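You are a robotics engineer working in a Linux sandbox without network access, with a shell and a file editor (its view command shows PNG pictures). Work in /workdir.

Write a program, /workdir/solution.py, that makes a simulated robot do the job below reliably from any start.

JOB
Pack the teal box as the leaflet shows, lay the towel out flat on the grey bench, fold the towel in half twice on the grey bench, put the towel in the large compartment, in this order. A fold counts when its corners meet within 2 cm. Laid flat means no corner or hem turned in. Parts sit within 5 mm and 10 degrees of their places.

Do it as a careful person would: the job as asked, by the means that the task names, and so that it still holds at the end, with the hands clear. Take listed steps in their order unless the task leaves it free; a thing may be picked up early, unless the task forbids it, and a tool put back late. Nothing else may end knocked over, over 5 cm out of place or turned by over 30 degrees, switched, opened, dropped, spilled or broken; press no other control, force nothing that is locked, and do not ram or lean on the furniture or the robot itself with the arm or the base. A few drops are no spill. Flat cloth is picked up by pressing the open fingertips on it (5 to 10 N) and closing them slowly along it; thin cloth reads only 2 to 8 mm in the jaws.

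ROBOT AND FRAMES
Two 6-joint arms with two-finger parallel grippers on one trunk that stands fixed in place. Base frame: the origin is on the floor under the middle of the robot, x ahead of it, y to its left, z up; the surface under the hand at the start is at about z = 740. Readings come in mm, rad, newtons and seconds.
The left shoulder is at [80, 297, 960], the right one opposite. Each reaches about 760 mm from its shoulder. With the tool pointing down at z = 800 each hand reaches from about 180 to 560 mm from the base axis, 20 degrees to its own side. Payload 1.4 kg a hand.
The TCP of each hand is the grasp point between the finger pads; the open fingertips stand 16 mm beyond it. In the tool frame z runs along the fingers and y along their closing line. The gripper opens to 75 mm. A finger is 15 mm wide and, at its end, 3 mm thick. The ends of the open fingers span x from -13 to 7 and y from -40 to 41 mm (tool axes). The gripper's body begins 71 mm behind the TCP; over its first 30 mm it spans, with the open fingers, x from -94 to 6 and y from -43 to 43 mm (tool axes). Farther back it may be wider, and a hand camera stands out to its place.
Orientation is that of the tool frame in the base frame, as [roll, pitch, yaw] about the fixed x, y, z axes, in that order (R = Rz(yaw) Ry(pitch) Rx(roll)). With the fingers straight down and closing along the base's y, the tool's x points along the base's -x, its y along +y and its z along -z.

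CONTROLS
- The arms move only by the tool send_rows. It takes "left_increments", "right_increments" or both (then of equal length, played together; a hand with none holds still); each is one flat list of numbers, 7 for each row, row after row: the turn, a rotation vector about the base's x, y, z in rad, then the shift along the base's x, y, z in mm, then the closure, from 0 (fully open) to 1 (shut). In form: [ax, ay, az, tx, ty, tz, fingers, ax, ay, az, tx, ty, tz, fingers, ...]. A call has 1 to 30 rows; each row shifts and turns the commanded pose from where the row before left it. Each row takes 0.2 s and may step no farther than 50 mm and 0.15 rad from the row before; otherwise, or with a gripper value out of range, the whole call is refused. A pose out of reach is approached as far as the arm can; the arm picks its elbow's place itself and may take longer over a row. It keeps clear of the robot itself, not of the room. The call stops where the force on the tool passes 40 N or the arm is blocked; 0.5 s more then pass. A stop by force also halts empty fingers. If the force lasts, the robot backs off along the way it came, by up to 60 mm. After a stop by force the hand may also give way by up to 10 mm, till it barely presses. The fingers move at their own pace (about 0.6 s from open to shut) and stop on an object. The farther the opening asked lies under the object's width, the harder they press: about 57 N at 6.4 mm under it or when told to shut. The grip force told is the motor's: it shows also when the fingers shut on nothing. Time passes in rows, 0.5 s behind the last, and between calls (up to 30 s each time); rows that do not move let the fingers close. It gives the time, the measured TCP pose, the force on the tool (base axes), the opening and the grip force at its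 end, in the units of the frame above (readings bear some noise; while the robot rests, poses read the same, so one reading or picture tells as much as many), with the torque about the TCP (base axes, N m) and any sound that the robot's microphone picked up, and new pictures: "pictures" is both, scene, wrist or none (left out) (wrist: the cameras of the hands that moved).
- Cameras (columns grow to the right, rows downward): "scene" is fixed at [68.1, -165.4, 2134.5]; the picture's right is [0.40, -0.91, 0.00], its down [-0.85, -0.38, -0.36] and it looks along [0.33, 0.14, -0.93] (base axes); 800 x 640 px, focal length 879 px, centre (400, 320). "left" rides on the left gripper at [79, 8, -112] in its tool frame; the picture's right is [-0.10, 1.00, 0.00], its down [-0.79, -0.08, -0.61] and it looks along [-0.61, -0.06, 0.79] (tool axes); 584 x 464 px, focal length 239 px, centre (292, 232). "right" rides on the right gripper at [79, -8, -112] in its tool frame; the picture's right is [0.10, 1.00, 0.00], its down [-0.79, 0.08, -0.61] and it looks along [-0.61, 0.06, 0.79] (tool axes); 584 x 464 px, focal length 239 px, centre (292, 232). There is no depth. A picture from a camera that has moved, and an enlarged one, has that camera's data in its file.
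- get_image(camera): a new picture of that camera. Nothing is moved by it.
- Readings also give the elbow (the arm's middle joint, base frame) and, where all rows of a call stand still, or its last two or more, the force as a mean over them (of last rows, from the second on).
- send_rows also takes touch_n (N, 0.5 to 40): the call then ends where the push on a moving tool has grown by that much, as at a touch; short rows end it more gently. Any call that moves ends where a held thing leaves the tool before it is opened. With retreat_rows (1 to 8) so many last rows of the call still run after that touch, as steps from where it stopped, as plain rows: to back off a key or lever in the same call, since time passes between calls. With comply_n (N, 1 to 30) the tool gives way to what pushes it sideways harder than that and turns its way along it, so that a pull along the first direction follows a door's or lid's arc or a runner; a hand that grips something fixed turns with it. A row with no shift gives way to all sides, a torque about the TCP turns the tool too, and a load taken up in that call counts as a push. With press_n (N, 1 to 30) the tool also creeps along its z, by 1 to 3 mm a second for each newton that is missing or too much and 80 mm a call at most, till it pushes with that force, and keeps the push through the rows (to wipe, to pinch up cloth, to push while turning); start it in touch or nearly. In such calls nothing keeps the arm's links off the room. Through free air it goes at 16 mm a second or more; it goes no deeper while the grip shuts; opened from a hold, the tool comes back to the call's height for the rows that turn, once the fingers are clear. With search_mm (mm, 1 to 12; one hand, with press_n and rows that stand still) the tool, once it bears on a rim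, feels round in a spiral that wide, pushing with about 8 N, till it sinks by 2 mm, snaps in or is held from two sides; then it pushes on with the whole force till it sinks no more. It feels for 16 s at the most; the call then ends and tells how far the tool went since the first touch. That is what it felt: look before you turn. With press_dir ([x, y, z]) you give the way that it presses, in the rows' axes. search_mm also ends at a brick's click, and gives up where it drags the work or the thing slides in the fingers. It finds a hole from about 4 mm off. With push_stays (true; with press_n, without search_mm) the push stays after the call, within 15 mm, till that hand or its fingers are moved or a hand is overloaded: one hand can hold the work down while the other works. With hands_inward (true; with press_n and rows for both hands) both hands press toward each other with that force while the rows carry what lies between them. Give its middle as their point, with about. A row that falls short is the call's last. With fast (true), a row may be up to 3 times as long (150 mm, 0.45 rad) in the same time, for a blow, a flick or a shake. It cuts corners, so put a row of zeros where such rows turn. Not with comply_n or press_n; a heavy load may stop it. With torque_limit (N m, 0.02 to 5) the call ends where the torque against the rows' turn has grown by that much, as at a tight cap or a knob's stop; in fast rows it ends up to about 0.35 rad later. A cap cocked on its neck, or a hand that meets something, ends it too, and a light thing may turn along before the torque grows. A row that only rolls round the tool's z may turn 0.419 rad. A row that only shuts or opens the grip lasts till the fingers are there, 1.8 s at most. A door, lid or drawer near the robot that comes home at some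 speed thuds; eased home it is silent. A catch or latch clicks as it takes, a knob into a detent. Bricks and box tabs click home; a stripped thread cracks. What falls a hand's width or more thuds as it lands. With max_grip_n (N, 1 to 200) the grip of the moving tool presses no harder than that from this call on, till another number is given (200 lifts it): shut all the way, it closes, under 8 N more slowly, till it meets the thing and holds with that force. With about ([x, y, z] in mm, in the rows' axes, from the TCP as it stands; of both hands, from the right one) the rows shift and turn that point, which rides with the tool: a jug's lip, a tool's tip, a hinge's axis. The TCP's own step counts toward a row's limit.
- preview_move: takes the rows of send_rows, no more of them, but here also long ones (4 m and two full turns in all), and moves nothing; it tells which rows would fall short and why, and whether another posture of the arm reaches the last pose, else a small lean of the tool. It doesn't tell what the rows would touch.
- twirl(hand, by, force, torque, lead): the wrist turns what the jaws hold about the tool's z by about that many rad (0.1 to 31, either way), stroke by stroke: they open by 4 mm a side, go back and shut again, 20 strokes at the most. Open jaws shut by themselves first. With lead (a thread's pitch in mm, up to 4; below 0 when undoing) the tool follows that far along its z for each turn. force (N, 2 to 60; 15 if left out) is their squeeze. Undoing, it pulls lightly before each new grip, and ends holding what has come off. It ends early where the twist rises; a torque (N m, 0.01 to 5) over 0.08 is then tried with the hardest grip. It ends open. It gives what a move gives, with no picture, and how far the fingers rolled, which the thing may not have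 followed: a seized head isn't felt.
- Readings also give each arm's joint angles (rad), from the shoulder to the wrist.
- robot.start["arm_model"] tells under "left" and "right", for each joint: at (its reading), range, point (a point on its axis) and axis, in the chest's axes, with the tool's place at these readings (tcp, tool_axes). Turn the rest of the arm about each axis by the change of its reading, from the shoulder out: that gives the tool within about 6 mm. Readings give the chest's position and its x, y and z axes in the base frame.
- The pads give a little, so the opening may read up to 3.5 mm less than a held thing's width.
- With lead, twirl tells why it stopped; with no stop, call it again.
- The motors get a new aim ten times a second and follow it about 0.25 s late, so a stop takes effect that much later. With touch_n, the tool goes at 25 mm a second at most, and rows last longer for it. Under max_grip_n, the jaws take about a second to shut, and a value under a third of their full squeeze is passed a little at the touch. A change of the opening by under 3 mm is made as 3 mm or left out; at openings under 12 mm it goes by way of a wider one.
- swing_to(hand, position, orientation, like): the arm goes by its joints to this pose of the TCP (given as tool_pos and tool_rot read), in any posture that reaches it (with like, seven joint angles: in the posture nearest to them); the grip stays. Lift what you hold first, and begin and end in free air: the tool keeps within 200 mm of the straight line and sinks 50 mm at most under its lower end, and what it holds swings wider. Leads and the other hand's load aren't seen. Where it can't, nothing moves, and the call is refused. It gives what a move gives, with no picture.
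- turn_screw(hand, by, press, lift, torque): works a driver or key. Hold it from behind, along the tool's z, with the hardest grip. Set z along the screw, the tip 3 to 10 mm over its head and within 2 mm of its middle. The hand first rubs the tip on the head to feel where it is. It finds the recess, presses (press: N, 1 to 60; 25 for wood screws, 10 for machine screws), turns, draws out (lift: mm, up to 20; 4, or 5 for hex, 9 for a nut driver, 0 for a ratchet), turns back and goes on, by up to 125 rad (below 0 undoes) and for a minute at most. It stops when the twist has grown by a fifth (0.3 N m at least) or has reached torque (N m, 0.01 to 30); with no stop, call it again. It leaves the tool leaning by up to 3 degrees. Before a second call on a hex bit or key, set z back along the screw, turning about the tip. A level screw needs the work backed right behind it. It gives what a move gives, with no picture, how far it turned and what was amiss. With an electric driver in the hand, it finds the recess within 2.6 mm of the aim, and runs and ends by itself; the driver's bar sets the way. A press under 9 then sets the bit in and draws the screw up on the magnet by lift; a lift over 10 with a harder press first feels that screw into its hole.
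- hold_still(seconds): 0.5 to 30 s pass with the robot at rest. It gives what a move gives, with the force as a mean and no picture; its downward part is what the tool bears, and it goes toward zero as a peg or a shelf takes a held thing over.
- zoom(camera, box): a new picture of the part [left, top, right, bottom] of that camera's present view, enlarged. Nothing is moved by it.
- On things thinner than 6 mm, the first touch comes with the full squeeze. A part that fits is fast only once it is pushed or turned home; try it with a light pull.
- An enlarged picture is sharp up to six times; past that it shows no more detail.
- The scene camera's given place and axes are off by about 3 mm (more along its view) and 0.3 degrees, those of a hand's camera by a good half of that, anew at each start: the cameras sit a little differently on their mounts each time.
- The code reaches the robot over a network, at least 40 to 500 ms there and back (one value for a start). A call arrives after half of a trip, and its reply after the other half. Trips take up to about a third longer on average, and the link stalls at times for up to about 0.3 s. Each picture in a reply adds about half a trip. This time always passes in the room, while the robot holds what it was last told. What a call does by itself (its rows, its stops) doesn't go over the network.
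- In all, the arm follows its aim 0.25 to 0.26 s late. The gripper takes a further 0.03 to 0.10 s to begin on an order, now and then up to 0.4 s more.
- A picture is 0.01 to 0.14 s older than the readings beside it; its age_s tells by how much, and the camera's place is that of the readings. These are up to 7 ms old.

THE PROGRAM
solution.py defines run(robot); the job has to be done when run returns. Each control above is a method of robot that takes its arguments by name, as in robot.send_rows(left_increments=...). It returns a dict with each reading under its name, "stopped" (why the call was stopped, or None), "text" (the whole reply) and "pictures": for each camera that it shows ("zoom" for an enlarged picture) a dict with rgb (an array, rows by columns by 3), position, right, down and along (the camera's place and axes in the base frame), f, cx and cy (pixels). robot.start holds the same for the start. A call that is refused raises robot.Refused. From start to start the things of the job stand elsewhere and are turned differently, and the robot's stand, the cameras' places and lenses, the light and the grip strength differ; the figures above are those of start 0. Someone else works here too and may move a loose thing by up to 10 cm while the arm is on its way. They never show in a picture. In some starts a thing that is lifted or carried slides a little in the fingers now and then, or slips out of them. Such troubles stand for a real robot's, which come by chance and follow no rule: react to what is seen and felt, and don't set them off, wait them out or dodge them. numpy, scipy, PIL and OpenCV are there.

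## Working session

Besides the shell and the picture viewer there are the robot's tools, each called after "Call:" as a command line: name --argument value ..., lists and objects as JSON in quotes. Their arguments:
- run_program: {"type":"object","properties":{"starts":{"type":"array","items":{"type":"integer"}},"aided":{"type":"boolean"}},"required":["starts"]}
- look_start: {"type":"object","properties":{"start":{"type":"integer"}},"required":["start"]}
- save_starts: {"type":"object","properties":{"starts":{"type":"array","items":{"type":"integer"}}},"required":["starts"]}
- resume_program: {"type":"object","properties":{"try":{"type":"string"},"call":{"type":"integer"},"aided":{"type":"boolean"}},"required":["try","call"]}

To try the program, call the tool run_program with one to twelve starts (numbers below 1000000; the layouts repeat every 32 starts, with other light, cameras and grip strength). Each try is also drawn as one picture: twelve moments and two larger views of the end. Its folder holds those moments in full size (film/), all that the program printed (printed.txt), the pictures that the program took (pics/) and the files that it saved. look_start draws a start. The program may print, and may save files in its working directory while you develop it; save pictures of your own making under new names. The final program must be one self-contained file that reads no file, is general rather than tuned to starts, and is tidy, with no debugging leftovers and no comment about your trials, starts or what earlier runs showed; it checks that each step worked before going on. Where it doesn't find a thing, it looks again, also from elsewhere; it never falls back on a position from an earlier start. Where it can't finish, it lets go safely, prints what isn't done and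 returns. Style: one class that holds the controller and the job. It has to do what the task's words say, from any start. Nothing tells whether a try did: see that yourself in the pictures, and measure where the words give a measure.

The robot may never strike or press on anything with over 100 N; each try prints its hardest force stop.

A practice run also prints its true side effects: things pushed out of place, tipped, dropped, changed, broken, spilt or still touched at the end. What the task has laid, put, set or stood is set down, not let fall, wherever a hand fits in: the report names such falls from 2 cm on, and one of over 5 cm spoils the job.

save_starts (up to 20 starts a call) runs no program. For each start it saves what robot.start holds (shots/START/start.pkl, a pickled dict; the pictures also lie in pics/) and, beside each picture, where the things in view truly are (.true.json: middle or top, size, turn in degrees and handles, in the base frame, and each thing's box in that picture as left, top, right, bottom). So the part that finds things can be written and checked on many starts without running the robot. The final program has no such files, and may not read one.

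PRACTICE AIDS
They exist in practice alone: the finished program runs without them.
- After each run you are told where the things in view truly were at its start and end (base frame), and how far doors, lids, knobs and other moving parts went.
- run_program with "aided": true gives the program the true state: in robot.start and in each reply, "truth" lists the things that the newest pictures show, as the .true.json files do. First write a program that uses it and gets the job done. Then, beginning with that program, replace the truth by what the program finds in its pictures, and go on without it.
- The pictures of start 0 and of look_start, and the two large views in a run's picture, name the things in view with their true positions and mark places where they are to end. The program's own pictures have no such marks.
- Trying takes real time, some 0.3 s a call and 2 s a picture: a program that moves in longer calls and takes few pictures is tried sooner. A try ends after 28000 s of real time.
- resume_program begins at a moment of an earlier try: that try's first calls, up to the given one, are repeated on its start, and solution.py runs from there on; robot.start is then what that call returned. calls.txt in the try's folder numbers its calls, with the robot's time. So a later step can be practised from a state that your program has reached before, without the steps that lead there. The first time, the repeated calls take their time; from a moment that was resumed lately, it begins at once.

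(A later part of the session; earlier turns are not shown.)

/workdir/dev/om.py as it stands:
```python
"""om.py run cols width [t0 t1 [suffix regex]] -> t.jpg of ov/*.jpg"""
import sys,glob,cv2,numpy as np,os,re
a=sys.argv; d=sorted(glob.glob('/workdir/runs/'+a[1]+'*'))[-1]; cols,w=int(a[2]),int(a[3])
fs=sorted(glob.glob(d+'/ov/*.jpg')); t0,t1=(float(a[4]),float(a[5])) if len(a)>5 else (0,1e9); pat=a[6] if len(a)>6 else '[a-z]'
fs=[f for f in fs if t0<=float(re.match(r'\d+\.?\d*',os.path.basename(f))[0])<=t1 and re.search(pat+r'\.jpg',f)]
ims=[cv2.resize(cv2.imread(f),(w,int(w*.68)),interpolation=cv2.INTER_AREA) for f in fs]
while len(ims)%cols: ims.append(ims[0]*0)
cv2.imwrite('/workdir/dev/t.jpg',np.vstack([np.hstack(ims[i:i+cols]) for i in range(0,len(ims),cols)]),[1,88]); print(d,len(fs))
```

Call:
resume_program --try "048_start0" --call 398 --aided true

```text
start 0: the program ran to its end; ended at 932 s after 47 calls; force stops 0; side effects: none; picture: runs/063_start0/film.png
truly, at the start (base frame, mm): foam inlay middle [635.0, 134.0, 750.0], turned 85.0 degrees; orange lotion bottle middle [376.0, 214.0, 772.0], turned 136.0 degrees; blue lotion bottle middle [534.0, 235.0, 772.0], turned -24.0 degrees; green lotion bottle middle [272.0, 22.0, 772.0], turned -104.0 degrees; red lotion bottle middle [483.0, 174.0, 772.0], turned 137.0 degrees; purple wrapped soap middle [333.0, 145.0, 762.0], turned 62.0 degrees; pink wrapped soap middle [491.0, 114.0, 762.0], turned 138.0 degrees; cream wrapped soap middle [290.0, 210.0, 762.0], turned 22.0 degrees; towel middle [428.0, -43.0, 762.0], its own corners [[413.0, 33.0, 766.0], [473.0, -33.0, 743.0], [455.0, 34.0, 743.0], [333.0, -156.0, 744.0]], 27% lying open; grey bench top [595.0,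 -230.0, 740.0], turned -90.0 degrees; large compartment top [392.0, 380.0, 744.0], turned -90.0 degrees; teal box middle [440.0, 380.0, 758.0], turned -90.0 degrees; pink sample box middle [445.0, 605.0, 748.0], turned 0.0 degrees; white mailer right inner wall middle [310.0, 621.0, 741.0], turned to 0.0 degrees (shut 90.0, open 0.0)
truly, at the end (base frame, mm): foam inlay middle [538.0, 378.0, 754.0], turned -90.0 degrees; orange lotion bottle middle [559.0, 448.0, 776.0], turned 106.0 degrees; blue lotion bottle middle [560.0, 402.0, 776.0], turned -8.0 degrees; green lotion bottle middle [558.0, 354.0, 776.0], turned 15.0 degrees; red lotion bottle middle [558.0, 308.0, 776.0], turned -177.0 degrees; purple wrapped soap middle [516.0, 441.0, 766.0], turned 90.0 degrees; pink wrapped soap middle [517.0, 378.0, 766.0], turned 90.0 degrees; cream wrapped soap middle [516.0, 315.0, 766.0], turned 90.0 degrees; towel middle [422.0, -8.0, 753.0], its own corners [[338.0, -69.0, 755.0], [362.0, -59.0, 743.0], [364.0, -101.0, 745.0], [354.0, -74.0, 749.0]], 28% lying open; grey bench top [595.0, -230.0, 740.0], turned -90.0 degrees; large compartment top [390.0, 379.0, 744.0], turned -90.0 degrees; white mailer right inner wall middle [310.0, 621.0, 741.0], turned to 0.0 degrees (shut 90.0, open 0.0); white mailer right wall top middle [310.0, 655.0, 741.0], turned to 0.0 degrees (shut 90.0, open 0.0); white mailer right outer wall middle [310.0, 690.0, 741.0], turned to -0.0 degrees (shut 90.0, open 0.0); white mailer right back ear middle [396.0, 700.0, 741.0], turned to 0.0 degrees (shut 90.0, open 0.0); pink sample box middle [445.0, 605.0, 748.0], turned 0.0 degrees
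truly, parts that move: white mailer right inner wall turns from 90 (shut) to 0 (open) degrees: 0 at the start, 0 to 0 on the way, 0 at the end; white mailer right front ear turns from 90 (shut) to 0 (open) degrees: -0 at the start, -0 to -0 on the way, -0 at the end; white mailer right wall top turns from 90 (shut) to 0 (open) degrees: 0 at the start, 0 to 0 on the way, 0 at the end; white mailer right outer wall turns from 90 (shut) to 0 (open) degrees: -0 at the start, -0 to -0 on the way, -0 at the end; white mailer front wall turns from 90 (shut) to 0 (open) degrees: 0 at the start, 0 to 0 on the way, 0 at the end; white mailer right back ear turns from 90 (shut) to 0 (open) degrees: 0 at the start, 0 to 0 on the way, 0 at the end
```

```bash
cd /workdir; python dev/fe.py 063; grep "Error\|SETB" runs/063_start0/log.txt;  python dev/om.py 063 4 480 0 9999
```

```text
/063_start0 826 F1 n-f L (-7,-5) R (-11,2) 5.2 5.2 left [-151.7 139.9] right [-156.3 142.6] [0.8 2.9] [0.6 4.7] hang [788 787 784 786] 0.47 [152. 296.] D319 [12, 12, 10, 12]
            884 F2 E42 (9,-25) (7,16) (-16,6) (0,1) [ 5  3 15  9] 7.3 right [-146.9 145.4] [-2.6 -3.2] hang [759 777 800 787] 0.26 [151. 175.] D209 [25, 26, 26, 6]
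/workdir/runs/063_start0 11
```

View /workdir/dev/t.jpg

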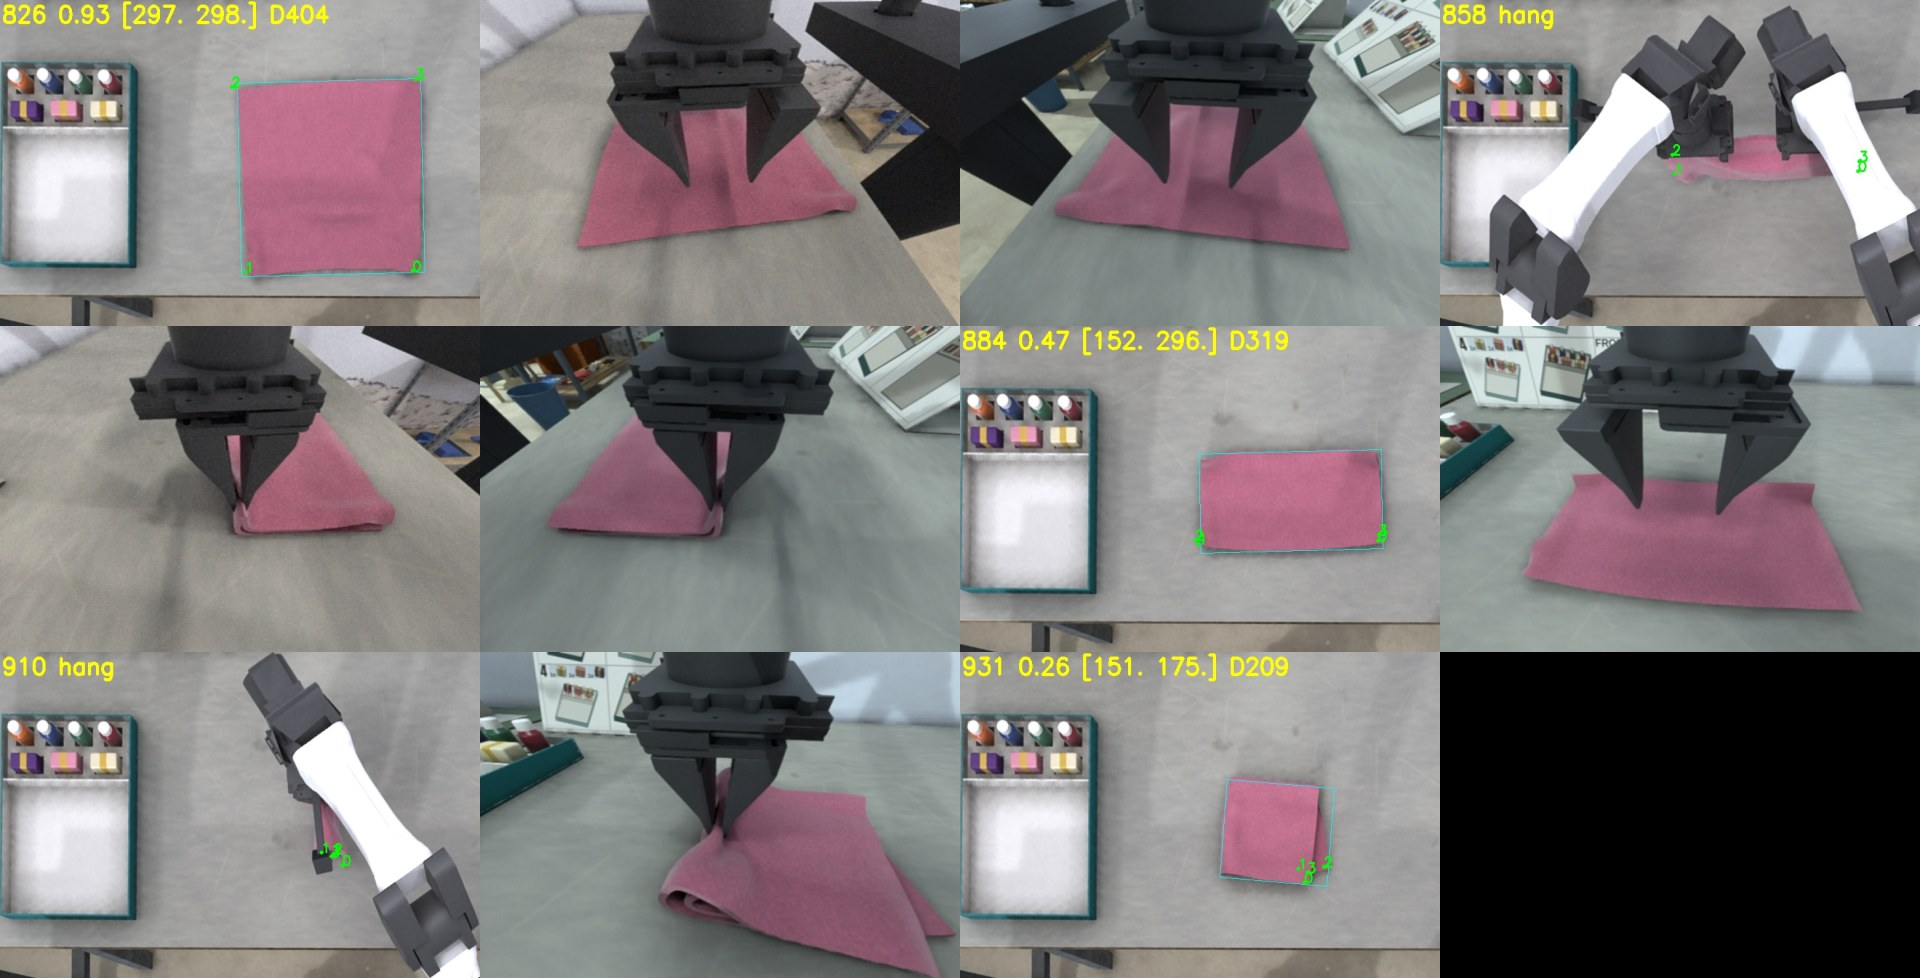

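```bash
cd /workdir && wc -l src/*.py && cat src/h_towel.py
```

```text
    68 src/a_head.py
   304 src/b_geom.py
   315 src/c_vis.py
    76 src/d_cloth.py
   126 src/d_plan.py
   213 src/e_ctl.py
   271 src/f_see.py
   245 src/g_pack.py
   490 src/h_towel.py
     8 src/z_run.py
  2116 total

    # ------------------------------------------------------------ handling cloth

    def work_area(self):
        """The free bench beside the box: its near and far limit, the middle y of a lane across it
        and the y at which the towel is laid out and folded."""
        (x, y), left = self.site, self.box.pose[1, 3]
        return Record(near=max(x - 175, PLATE_FRONT + 58), far=x + 215,
                      lane=np.clip(0, y - 465, left - 360), fold=np.clip(-50, y - 510, left - 330))

    def see_towel(self):
        """The towel's shape. To a slanting scene camera raised cloth looks larger than it is, so
        a hand camera then looks from above as well."""
        self.park()
        area, above = self.work_area(), None
        middle = np.array([area.near + 150, area.lane, BENCH])
        if unit(self.scene.pose[:3, 3] - middle)[2] < 0.85:
            arm = self.arms['right' if self.scene.pose[1, 3] > area.lane else 'left']
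            self.travel({arm.hand: self.hand_pose(arm, middle + (-60, 0.3 * arm.base[1], 340), 0, 20,
                                                  upright=10)})
            above = self.hand_view(arm, arm.gains)
            self.csnap(arm)  #dbg
            self.park()
        corner, size = np.round(self.site) - (240, 760), np.array([520, 950])
        view = self.scene_view(rectangle(*(corner + size / 2), *(size - 80), BENCH))
        shape = (towel_shape(view, corner, tuple(size), above)
                 or self.look_around(lambda other: towel_shape(other, MAP_CORNER, (800, 1500))))
        self.sketch(view, shape)  #dbg
        if shape is None:
            raise Setback('the towel is not in sight')
        return shape

    def sketch(self, view=None, shape=None, tag=''):  #dbg
        import os, pickle; os.makedirs('ov', exist_ok=True)  #dbg
        corner, size = np.round(self.box.pose[:2, 3]) - (240, 660), (500, 780)  #dbg
        view = view or self.scene_view(rectangle(*(corner + np.divide(size, 2)), *size, BENCH))  #dbg
        im = np.uint8(np.clip(top_view(view, view.image, corner, size, 1.0, 743)[::-1, ::-1, ::-1] * 1.35, 0, 255)).copy()  #dbg
        px = lambda p: (int(size[1] - 1 - p[1] + corner[1]), int(size[0] - 1 - p[0] + corner[0]))  #dbg
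        T = next((t for t in self.truth or [] if t['name'] == 'towel'), None)  #dbg
        if shape: cv2.polylines(im, [np.int32([px(c) for c in shape.corners])], True, (255, 255, 0), 1); tag = f'{shape.share:.2f} {shape.size.round()} D{shape.span:.0f}'; self.note('SHAPE', tag, [round(s.miss) for s in sides_of(shape)], round(apex_of(shape)[1]))  #dbg
        for i, c in enumerate(T['own_corners'] if T else []):  #dbg
            u = px(cast(view, project(view, np.array(c)), 743)); cv2.circle(im, u, 3, (0, 255, 0), -1); cv2.putText(im, str(i), u, 0, .7, (0, 255, 0), 2)  #dbg
        if T: self.note('TOWEL', np.int32(T['own_corners']).tolist(), T['lies_open'], T['top_z'])  #dbg
        cv2.putText(im, f"{self.reply['t']:.0f} {tag}", (3, 34), 0, 1.2, (0, 255, 255), 3); cv2.imwrite(f"ov/{self.reply['t']:06.1f}t.jpg", im)  #dbg
        if shape: pickle.dump({k: v for k, v in vars(self).items() if k not in ('robot', 'reply', 'scene')}, open(f"st_{self.reply['t']:.0f}.pkl", 'wb'))  #dbg

    def hand_pose(self, arm, tip, yaw=None, freedom=0, lean=0.0, upright=45):
        """A pose in reach and clear of the box, with the fingertips at tip.

        Its heading is within freedom degrees of yaw, and the fingers lean to the left by lean.
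        """
        tip = np.array(tip, float)
        yaw = heading(tip - arm.base) if yaw is None else yaw
        most = np.interp(tip[2], (BENCH + 10, BENCH + 90), (55, 100))
        turns, tilts = np.array(list(itertools.product(range(-freedom, freedom + 1, 10),
                                                       np.arange(-20, most, 5)))).T
        tools = np.array([level_pose(*tip, yaw + turn * DEG) @ pose(turn=rotation((lean, 0, 0)))
                          @ tool_pose((0, 0, 0), 0, tilt * DEG) @ pose(-TIP)
                          for turn, tilt in zip(turns, tilts)])
        q = joints_for(arm, tools)
        room = slack(arm, q) / DEG
        points = hand_points(50) @ tools[:, :3, :3].transpose(0, 2, 1) + tools[:, None, :3, 3]
        heights = heights_at(self.obstacles, points)
        heights[points[..., 0] < PLATE_FRONT + 15] = PLATE_TOP + 10
        touching = ((heights > BENCH + 10) & (points[..., 2] < heights + 8)).any(1)
        cost = ((turns / 30) ** 2 + (tilts / upright) ** 2 + 2 * (q[:, 4] - np.pi / 2) ** 2
                + (q[:, 5] / 2) ** 2 + np.maximum(12 - room, 0) ** 2 / 12 + 15 * touching
                + 100 * (room < 2))
        if cost.min() > 100:
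            raise Setback(f'the {arm.hand} hand does not reach the towel there')
        return tools[cost.argmin()]

    def tip(self, arm):
        return transform(self.tool(arm), TIP)

    def carry(self, ways, step=20.0):
        """Take the hands that hold cloth through their lists of poses, in step with each other."""
        paths = {hand: [] for hand in ways}
        tools = [[self.tool(self.arms[hand]), *way] for hand, way in ways.items()]
        for legs in zip(*(zip(way, way[1:]) for way in tools)):
            count = max(len(line(start @ pose(TIP), end @ pose(TIP), step)) for start, end in legs)
            for hand, leg in zip(ways, legs):
                paths[hand] += tip_line(self.arms[hand], *leg, count)
        self.move(paths)
        self.note('carried', *[np.r_[self.tip(self.arms[h]), self.tip(self.arms[h]) - transform(w[-1], TIP), self.arms[h].width].round(1) for h, w in ways.items()])  #dbg
        if any(self.arms[hand].width < THINNEST for hand in ways):
            raise Setback('the towel slipped out of the fingers')

    def corner_seen(self, arm, guess, outward, thickness=LAYER):
        """Where the hand camera sees the corner near guess that sticks out in these directions.

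        One direction gives the very tip; two give the point where the two edges meet.
        """
        outward, corner = np.array(outward), np.round(guess) - 60
        view = self.hand_view(arm, arm.gains)
        points = np.argwhere(towel_mask(view, corner, (121, 121), thickness)) + corner
        points = points[np.linalg.norm(points - guess, axis=1) < 60]
        found = points[(points @ outward.sum(0)).argsort()[-4:]].mean(0) if len(points) > 80 else None
        im = cv2.resize(np.uint8(np.clip(view.image[:, :, ::-1] * 1.3, 0, 255)), None, fx=1, fy=1)  #dbg
        for p, c in ((guess, (255, 255, 0)), (guess if found is None else found, (0, 255, 255))): cv2.circle(im, tuple(np.int32(project(view, np.r_[p, 743]).clip(-999, 999))), 4, c, 2)  #dbg
        cv2.imwrite(f"ov/{self.reply['t']:06.1f}{arm.hand[0]}h.jpg", im[::-1, ::-1])  #dbg
        if found is None or len(outward) == 2 and np.linalg.norm(found - guess) > 50:
            raise Setback('the towel is not where it was')
        if len(outward) == 2:
            near = points[np.linalg.norm(points - found, axis=1) < 25]
            found = np.percentile(near @ outward.T, 99, axis=0) @ outward
        self.note('corner', arm.hand, found, found - guess)  #dbg
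        return found

    def press(self, hands, openings, slide=(0, 0)):
        """Press the fingertips down and slide the hands while the fingers go through the openings."""
        step = np.divide(slide, len(openings))
        rows = [value for opening in openings for value in (0, 0, 0, *step, 0, 1 - opening / OPEN)]
        self.read(self.robot.send_rows(**{hand + '_increments': rows for hand in hands},
                                       press_n=PINCH_FORCE, press_dir=[0, 0, -1], max_grip_n=200))
        self.note('press', *[np.r_[self.tip(self.arms[h]), self.arms[h].width, self.reply[h + '_ft_force'][2]].round(1) for h in hands], self.reply['stopped'])  #dbg

    def pinch(self, tools, thickness=LAYER, slide=(0, 0)):
        """Press the open fingers on the cloth and shut them; returns where they first touched."""
        arms = [self.arms[hand] for hand in tools]
        for arm in arms:
            above = shifted(tools[arm.hand], UP * (thickness + 6))
            self.approach(arm, above, 3.0, TIP, tries=2)
            if np.linalg.norm(gap(above, self.tool(arm))[3:5]) > 10:
                raise Setback(f'the {arm.hand} hand does not get to the towel')
        for _ in range(3):
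            self.press(tools, [arms[0].opening] * 8)
            if min(self.reply[hand + '_ft_force'][2] for hand in tools) > 0.7 * PINCH_FORCE:
                break
        touches = [self.tip(arm)[:2] for arm in arms]
        self.press(tools, [*np.linspace(arms[0].opening, 0, 8)[1:], 0], slide)
        if self.reply['stopped']:
            self.press(tools, [0, 0])
        for arm in arms:
            arm.opening = 0.0
            self.anchor(arm)
        if min(arm.width for arm in arms) < THINNEST:
            self.misses += 1
            raise Setback('the fingers did not catch the towel')
        return touches

    def take_corners(self, grips, opening, thickness=LAYER):
        """Pinch the towel at corners. A grip has the corner, its outward directions, the shift
        from it to the fingertips, the heading and how far that may be missed."""
        tools = {}
        for hand, (corner, _, shift, yaw, freedom) in grips.items():
            arm = self.arms[hand]
            arm.opening = opening
            tools[hand] = self.hand_pose(arm, (*(corner + shift), BENCH + 3), yaw, freedom)
        self.travel({hand: shifted(tool, UP * 55) for hand, tool in tools.items()})
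        for hand, (corner, outward, *_) in grips.items():
            seen = self.corner_seen(self.arms[hand], corner, outward, thickness)
            tools[hand] = shifted(tools[hand], np.r_[seen - corner, 0])
        self.pinch(tools, thickness)

    def take_tips(self, tips):
        """Scoop up all layers at these tips, given by hand; after a miss, farther in."""
        depth, grips = (26, 38)[self.misses % 2], {}
        for hand, tip in tips.items():
            yaw = lined_up(tip.inward, heading(tip.point - self.arms[hand].base[:2]))
            grips[hand] = (tip.point, [-tip.inward], depth * tip.inward, yaw, 90)
        self.take_corners(grips, 64.0)

    def take_hem(self, side, freedom=0):
        """Pinch both ends of a hem, closing along it; returns the span that draws it taut."""
        along = unit(side.ends[0] - side.ends[1])
        self.take_corners({hand: (end, [-side.inward, sign * along], 4 * side.inward - 15 * sign * along,
                                  lined_up(side.inward, 0), freedom)
                           for (hand, sign), end in zip(SIDES.items(), side.ends)}, 46.0)
        return np.linalg.norm(np.subtract(*map(self.tip, self.arms.values()))) + 24

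    def take_middle(self, arm, shape):
        """Pinch the towel anywhere, for want of a tip that can be got at."""
        spot = shape.points[np.linalg.norm(shape.points - shape.centre, axis=1).argmin()]
        tool, arm.opening = self.hand_pose(arm, (*spot, BENCH + 3), None, 90), 70.0
        self.travel({arm.hand: shifted(tool, UP * 75)})
        self.pinch({arm.hand: tool}, 40)

    def hem_way(self, span, y, places, turns=(0, 0), freedom=0):
        """Poses for both hands that hold a hem across the bench at these places (x, z)."""
        return {hand: [self.hand_pose(self.arms[hand], (x, y + sign * span / 2, z), turn,
                                      max(freedom, 10 * (z > BENCH + 200))) for x, z in places]
                for (hand, sign), turn in zip(SIDES.items(), turns)}

    def lift_hem(self, span, y, x, turns=(0, 0), freedom=0):
        """Lift what both hands hold until it hangs free, above the place (x, y)."""
        start = np.mean([self.tip(arm)[0] for arm in self.arms.values()])
        way = self.hem_way(span, y, [((start + x) / 2, BENCH + 220), (x, BENCH + 320)], turns, freedom)
        self.carry({hand: [shifted(self.tool(self.arms[hand]), UP * 45), *way[hand]] for hand in way}, 25)

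    def hem_turns(self):
        """The hands' headings once the line between them is turned to run across the bench."""
        turn = heading(np.subtract(*map(self.tip, self.arms.values()))) - np.pi / 2
        return [wrap(heading(-self.tool(arm)[:, 0]) - turn) for arm in self.arms.values()]

    def release(self, hands, opening=36.0):
        self.set_fingers({hand: opening for hand in hands}, 2)
        tools = {hand: self.tool(self.arms[hand]) for hand in hands}
        self.move({hand: line(tool, shifted(tool, lift_of(tool)), 12) for hand, tool in tools.items()})

    def drop_towel(self):
        """Free the hands; what they still hold is first lowered to the bench."""
        area = self.work_area()
        holding = [arm for arm in self.arms.values() if arm.opening == 0 and arm.width > THINNEST
                   and self.tip(arm)[2] > BENCH + 45]
        with contextlib.suppress(Setback):
            ways = {}
            for arm in holding:
                x, y, z = self.tip(arm)
                x, y = np.clip((x, y), (area.near + 80, area.lane - 190), (area.far - 130, area.lane + 190))
                if len(holding) == 1 and z > BENCH + 160:
                    y = area.lane
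                ways[arm.hand] = [self.hand_pose(arm, (x, y, height), None, 90)
                                  for height in (z, BENCH + 30)]
            if ways:
                self.carry(ways)
        with contextlib.suppress(Setback):
            self.release([hand for hand, arm in self.arms.items() if arm.opening == 0] or HANDS, 50.0)

    # ------------------------------------------------------------ laying out and folding

    def draw_out(self, shape):
        """Hang the towel from one tip and draw it across the bench: its far end is a corner."""
        area = self.work_area()
        away = shape.centre if self.last_grip is None else self.last_grip
        tip = tip_at(shape, shape.outline[np.linalg.norm(shape.outline - away, axis=1).argmax()])
        self.tries['tip'] += 1
        awkward = self.tries['tip'] > 3 or self.in_box(tip.point) or self.in_box(shape.centre)
        hand = 'left' if (shape.centre if awkward else tip.point)[1] > area.lane / 2 else 'right'
        arm, sign, x = self.arms[hand], SIDES[hand], area.near + 120
        self.folds = self.last_grip = None
        if awkward:
            self.tries['tip'] = 0
            self.take_middle(arm, shape)
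        else:
            self.take_tips({hand: tip})
        self.tries.clear()
        reach = np.sqrt(HIGH_REACH ** 2 - (x - arm.base[0]) ** 2)
        start = area.lane - sign * min(235, reach - abs(arm.base[1] - area.lane))
        end, here = area.lane + sign * 215, self.tip(arm)
        places = [(*here[:2], BENCH + 110), (*(here[:2] + shape.centre) / 2, BENCH + 300)]
        places += [(x, start + share * (end - start), BENCH + z) for share, z in (
            (0.02, 440), (0.02, 412), (0.27, 365), (0.6, 220), (0.88, 60), (1, 10))]
        way = [self.hand_pose(arm, place, None, 20) for place in places]
        self.carry({hand: way[:3]}, 28)
        self.carry({hand: way[3:]}, 25)
        self.last_grip = self.tip(arm)[:2]
        self.release([hand], 50.0)

    def take_pair(self, shape, points):
        points = sorted(points, key=lambda point: -point[1])
        self.take_tips({hand: tip_at(shape, point) for hand, point in zip(HANDS, points)})

    def lay_triangle(self, shape):
        """Stretch the towel between two opposite corners and lay it down folded along that line."""
        area = self.work_area()
        self.take_pair(shape, shape.ends)
        turns, x, span = self.hem_turns(), area.near + 50, 378
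        self.lift_hem(span, area.lane, x + 20, turns, 60)
        self.carry(self.hem_way(span, area.lane, [(x, BENCH + 230), (x + 135, BENCH + 90),
                                                  (x + 235, BENCH + 12)], turns, 60))
        self.release(HANDS)

    def lay_open(self, span, inward, freedom, comb=False):
        """Lift the towel by the hem that is held and lay it down, drawing it over the bench.

        To comb it, it is first drawn the other way, face down, so that a flap on top falls open.
        """
        area, turns = self.work_area(), self.hem_turns()
        nearest = max(area.near - 45, PLATE_FRONT + 60)
        ways = [(min(area.far - 5, HIGH_REACH), area.near + 12), (nearest, min(nearest + 360, area.far - 5))]
        if left_of(inward) @ np.subtract(*map(self.tip, self.arms.values()))[:2] < 0:
            ways.reverse()
        laying, combing = ([(start + share * (end - start), BENCH + z) for share, z in LAYING]
                           for start, end in ways)
        places = combing[:7] + [(combing[8][0], BENCH + 150)] + laying if comb else laying
        self.lift_hem(span, area.fold, places[0][0], turns, freedom)
        while getattr(self, 'stepwise', 0) and len(places) > 2: self.sketch(tag='way'); self.carry(self.hem_way(span, area.fold, places[1:2], turns, freedom), 18); places = places[1:]  #dbg
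        self.carry(self.hem_way(span, area.fold, places[1:], turns, freedom), 18)
        self.release(HANDS)

    def open_triangle(self, shape, apex):
        """Take a side of the triangle by its very edge, so as to catch one layer at the apex."""
        sides = [side_between(shape, end, apex) for end in shape.ends]
        sides.sort(key=lambda side: abs(side.length - TOWEL) - 100 * abs(side.inward[0]))
        side = sides[self.tries['triangle'] % 2 if abs(sides[1].inward[0]) > 0.55 else 0]
        self.tries['triangle'] += 1
        span = self.take_hem(side, 20)
        if self.arms[HANDS[np.linalg.norm(side.ends - apex, axis=1).argmin()]].width > TWO_LAYERS:
            raise Setback('the fingers caught two layers')
        self.lay_open(span, side.inward, 20, comb=True)

    def spread_out(self, shape):
        """Take the towel one step nearer to lying flat."""
        apex, height = apex_of(shape)
        tries, mostly_open = self.tries, shape.share > 0.68
        stretched = shape.span > 375 and not mostly_open
        if mostly_open and tries['open'] < 5:
            wanted = (-1, 1)[tries['open'] % 3 == 1]
            side = min((side for side in sides_of(shape) if abs(side.inward[0]) > 0.6),
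                       key=lambda side: side.miss - 14 * wanted * side.inward[0])
            tries['open'] += 1
            self.note('ACT', 'open%d%s' % (np.sign(side.inward[0]), 'p' * int(side.miss >= 22)))  #dbg
            if side.miss < 22:
                self.lay_open(self.take_hem(side, 20), side.inward, 20, comb=shape.share < 0.8)
            else:
                self.take_pair(shape, side.ends)
                self.lay_open(264, side.inward, 180, comb=shape.share < 0.8)
        elif stretched and height > 160 and tries['triangle'] < 2:
            self.note('ACT', 'tri')  #dbg
            self.open_triangle(shape, apex)
        elif (stretched and np.ptp(shape.ends[:, 1]) > 200 and tries['diagonal'] < 2
              and tries['triangle'] < 2):
            tries['diagonal'] += 1
            self.note('ACT', 'diag')  #dbg
            self.lay_triangle(shape)
        else:
            self.note('ACT', 'draw')  #dbg
            self.draw_out(shape)

    def middle_seen(self, arm, guess, across):
        """The point halfway between the towel's two ends in this direction, next to the guess."""
        corner = np.round(guess) - 200
        view = self.hand_view(arm, arm.gains)
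        points = np.argwhere(towel_mask(view, corner, (400, 400), LAYER * (1 + self.folds))) + corner - guess
        offsets = points[np.abs(points @ left_of(across)) < 30] @ across
        ends = np.percentile(offsets, (0.3, 99.7)) if len(offsets) else (0, 0)
        self.note('material', arm.hand, np.array(ends))  #dbg
        self.csnap(arm)  #dbg
        if abs(np.ptp(ends) - TOWEL) > 25:
            raise Setback('the towel is not where it was')
        return guess + np.mean(ends) * across

    def take_halfway(self, spots, across, opening):
        """Pinch the towel at spots halfway between its ends, closing across the fold to be."""
        tools = {}
        for hand, spot in spots.items():
            arm = self.arms[hand]
            arm.opening = opening
            yaw = lined_up(left_of(across), heading(spot - arm.base[:2]))
            tools[hand] = self.hand_pose(arm, (*spot, BENCH + 3), yaw, 0, 0, 15)
        self.travel({hand: shifted(tool, UP * 75) for hand, tool in tools.items()})
        seen = {}  #dbg
        for hand, spot in spots.items():
            seen[hand] = self.middle_seen(self.arms[hand], spot, across)
            tools[hand] = shifted(tools[hand], np.r_[seen[hand] - spot, 0])
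        touches = self.pinch(tools, LAYER * (1 + self.folds) + 2)
        self.note('material', *[np.r_[(t - seen[h]) @ across, (self.tip(self.arms[h])[:2] - seen[h]) @ across] for t, h in zip(touches, spots)])  #dbg

    def lay_folded(self, hands, start, way):
        """Lift the towel by its fold until both halves hang free, then draw it down this way."""
        tools = {hand: self.tool(self.arms[hand]) for hand in hands}
        here = np.mean([self.tip(self.arms[hand])[:2] for hand in hands], 0)
        places = [(*here, 60), (*here, 185), *((*(start + ahead * way), z) for ahead, z in P.get('lay', DRAWING))]
        ways = {hand: [self.hand_pose(self.arms[hand], self.tip(self.arms[hand]) * (1, 1, 0) + (
            x - here[0], y - here[1], BENCH + z), heading(-tool[:, 0]), 0, 0, 15) for x, y, z in places] for hand, tool in tools.items()}
        self.carry({h: w[:2] for h, w in ways.items()}, 10); self.sketch(tag='hang'); ways = {h: w[2:] for h, w in ways.items()}  #dbg
        self.carry(ways, 10)
        for h in hands: self.csnap(self.arms[h])  #dbg
        self.release(hands, 44.0)

    def fold_once(self, shape):
        area, side = self.work_area(), max(sides_of(shape), key=lambda side: side.inward[0])
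        middle, along = shape.corners.mean(0), left_of(side.inward)
        self.take_halfway({hand: middle + sign * (side.length / 2 - P.get('in1', 25)) * along
                           for hand, sign in SIDES.items()}, side.inward, P.get('op1', 46.0))
        self.lay_folded(HANDS, np.array([area.near + 10, area.fold]), side.inward)

    def take_edge(self, arm, side, layers, opening):
        """Pinch all layers in the middle of a side, with the outer finger on the bench.

        Returns where the inner finger came down: along the side from its near end, and inward.
        """
        near, far = sorted(side.ends, key=lambda end: end[0])
        along, thickness = unit(far - near), layers * LAYER
        arm.opening = opening
        self.travel({arm.hand: self.hand_pose(arm, (*(near + 40 * along), BENCH + 75), heading(along), 40)})
        corner = self.corner_seen(arm, near, [-along, -side.inward], thickness)
        spot = corner + (side.length / 2 - 3 + P.get('da%d' % layers, 0)) * along + (opening / 2 - 12 + P.get('dd%d' % layers, 0)) * side.inward
        lean = np.sign(left_of(along) @ side.inward) * (4 + 1.5 * layers) * DEG
        tool = self.hand_pose(arm, (*spot, BENCH + 3), heading(along), 0, lean, 25)
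        self.glide(arm, shifted(tool, UP * 50))
        touch = self.pinch({arm.hand: tool}, thickness + 4, side.inward * (34 - 4 * layers))[0] - corner
        return touch @ along, touch @ side.inward + opening / 2

    def layer_spread(self, arm, shape):
        """How far the lower layers stick out from under the top one at the four corners."""
        side = max(sides_of(shape), key=lambda side: side.inward[1])
        near, far = sorted(side.ends, key=lambda end: end[0])
        along = unit(far - near)
        spot = near + 55 * along - 45 * side.inward
        arm.opening = OPEN
        self.travel({arm.hand: self.hand_pose(arm, (*spot, BENCH + 75), heading(along), 20, upright=10)})
        view = self.hand_view(arm, arm.gains)
        import pickle; pickle.dump((view, near, along, side.inward, self.folds, next((t['own_corners'] for t in self.truth or [] if t['name'] == 'towel'), None)), open(f"ly_{self.reply['t']:.0f}.pkl", 'wb')); self.csnap(arm)  #dbg
        return 0

    def fold_twice(self, shape):
        side = max(sides_of(shape), key=lambda side: side.inward[0])
        middle, across = shape.corners.mean(0) + P.get('in2', -10) * side.inward, left_of(side.inward)
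        self.take_halfway({'right': middle}, across, P.get('op2', 56.0))
        self.lay_folded(['right'], middle - 130 * across, across)

    def stow(self, shape):
        """Draw the folded towel by its spine over the box's wall into the large compartment.

        All layers trail taut behind the fingers, so they stay in line.
        """
        arm = self.arms['left']
        side = min(sides_of(shape), key=lambda side: side.inward[1])
        aside, depth = self.take_edge(arm, side, 4, 50.0)
        self.note('material', aside, depth)  #dbg
        here = self.tip(arm)
        way = [self.hand_pose(arm, here + (*(ahead * side.inward), z), heading(left_of(side.inward)))
               for ahead, z in ((0, 35), (-20, 75))]
        end = self.box.pose @ pose((LARGE_X + aside + 5 - side.length / 2, 0, FLOOR))
        way += [self.hand_pose(arm, transform(end, (0, y, z)), heading(end[:, 0]), 0, 0, 15)
                for y, z in ((-190, 95), (-90, 105), (-30, 95), (15, 65), (38, 42), (52, 26))]
        self.carry({arm.hand: way[:4]}, 10); self.sketch(tag='wall'); self.csnap(arm); way = way[4:]  #dbg
        self.carry({arm.hand: way}, 10)
        self.csnap(arm)  #dbg
        self.release([arm.hand], 44.0)

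    def hdump(self, arm, corner, along, inward, tag):  #dbg
        import pickle; view = self.hand_view(arm, arm.gains); pickle.dump((view, corner, along, inward, self.tip(arm), next((t['own_corners'] for t in self.truth or [] if t['name'] == 'towel'), None)), open(f"hd_{self.reply['t']:.0f}{tag}.pkl", 'wb'))  #dbg

    def csnap(self, arm):  #dbg
        cv2.imwrite(f"ov/{self.reply['t']:06.1f}{arm.hand[0]}z.jpg", cv2.convertScaleAbs(self.robot.get_image(camera=arm.hand)['pictures'][arm.hand]['rgb'][::-1, ::-1, ::-1], alpha=1.3))  #dbg

    def in_box(self, point):
        local = transform(np.linalg.inv(self.box.pose), (*point, BENCH))
        return (np.abs(local[:2]) < np.array(BOX_SIZE[:2]) / 2).all()

    def is_stowed(self, shape):
        """Whether the towel lies folded within the walls of the large compartment."""
        local = transform(np.linalg.inv(self.box.pose), np.c_[shape.corners, np.zeros(4)])
        self.note('STOWED?', local[:, :2].T - [[LARGE_X], [0]])  #dbg
        return (np.abs(local[:, :2] - (LARGE_X, 0)).max() < BOX_SIZE[1] / 2
                and 120 < shape.size[0] and shape.size[1] < FOLDED_SIZES[2][1][1])

    def towel_step(self, shape):
        """Take the step that is due by the looks of the towel; returns whether none is left."""
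        if self.folds in (2, 3): self.layer_spread(self.arms['left' if self.folds == 3 else 'right'], shape); self.park()  #dbg
        if is_folded(shape, 0):
            self.folds = 0
        elif self.folds == 3 and self.is_stowed(shape):
            return True
        elif self.folds not in (1, 2) or not is_folded(shape, self.folds):
            self.folds = None
        self.tries[self.folds] += 1
        self.note('STEP', self.folds, dict(self.tries))  #dbg
        if self.in_box(shape.centre) or self.folds is not None and self.tries[self.folds] > 3:
            self.draw_out(shape)
        elif self.folds is None:
            self.spread_out(shape)
        else:
            (self.fold_once, self.fold_twice, self.stow)[self.folds](shape)
            self.folds += 1
        return False

    def do_towel(self, steps=100):
        self.obstacles = grown(height_map(self.known(), np.zeros(MAP_SHAPE), slope=60), 8)
        for _ in range(steps):
            try:
                if self.towel_step(self.see_towel()):
                    return
            except Setback as setback:
                print(setback)
                self.note('SETBACK', setback)  #dbg
                self.drop_towel()
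        raise Setback('the towel does not lie folded in the box')

    # ------------------------------------------------------------ the whole job

    def work(self):
        steps = [('packing the box', self.pack), ('folding and stowing the towel', self.do_towel),
                 ('the last check of the box', self.pack)]
        try:
            for arm in self.arms.values():
                self.anchor(arm)
            while steps:
                steps[0][1]()
                steps.pop(0)
            print('Done: the box is packed and the folded towel lies in it.')
        except (Setback, self.robot.Refused) as reason:
            print(f"Not done: {', '.join(name for name, _ in steps)} ({reason}).")
            with contextlib.suppress(Setback, self.robot.Refused):
                for arm in self.arms.values():
                    self.put_back(arm)
                self.park()
```

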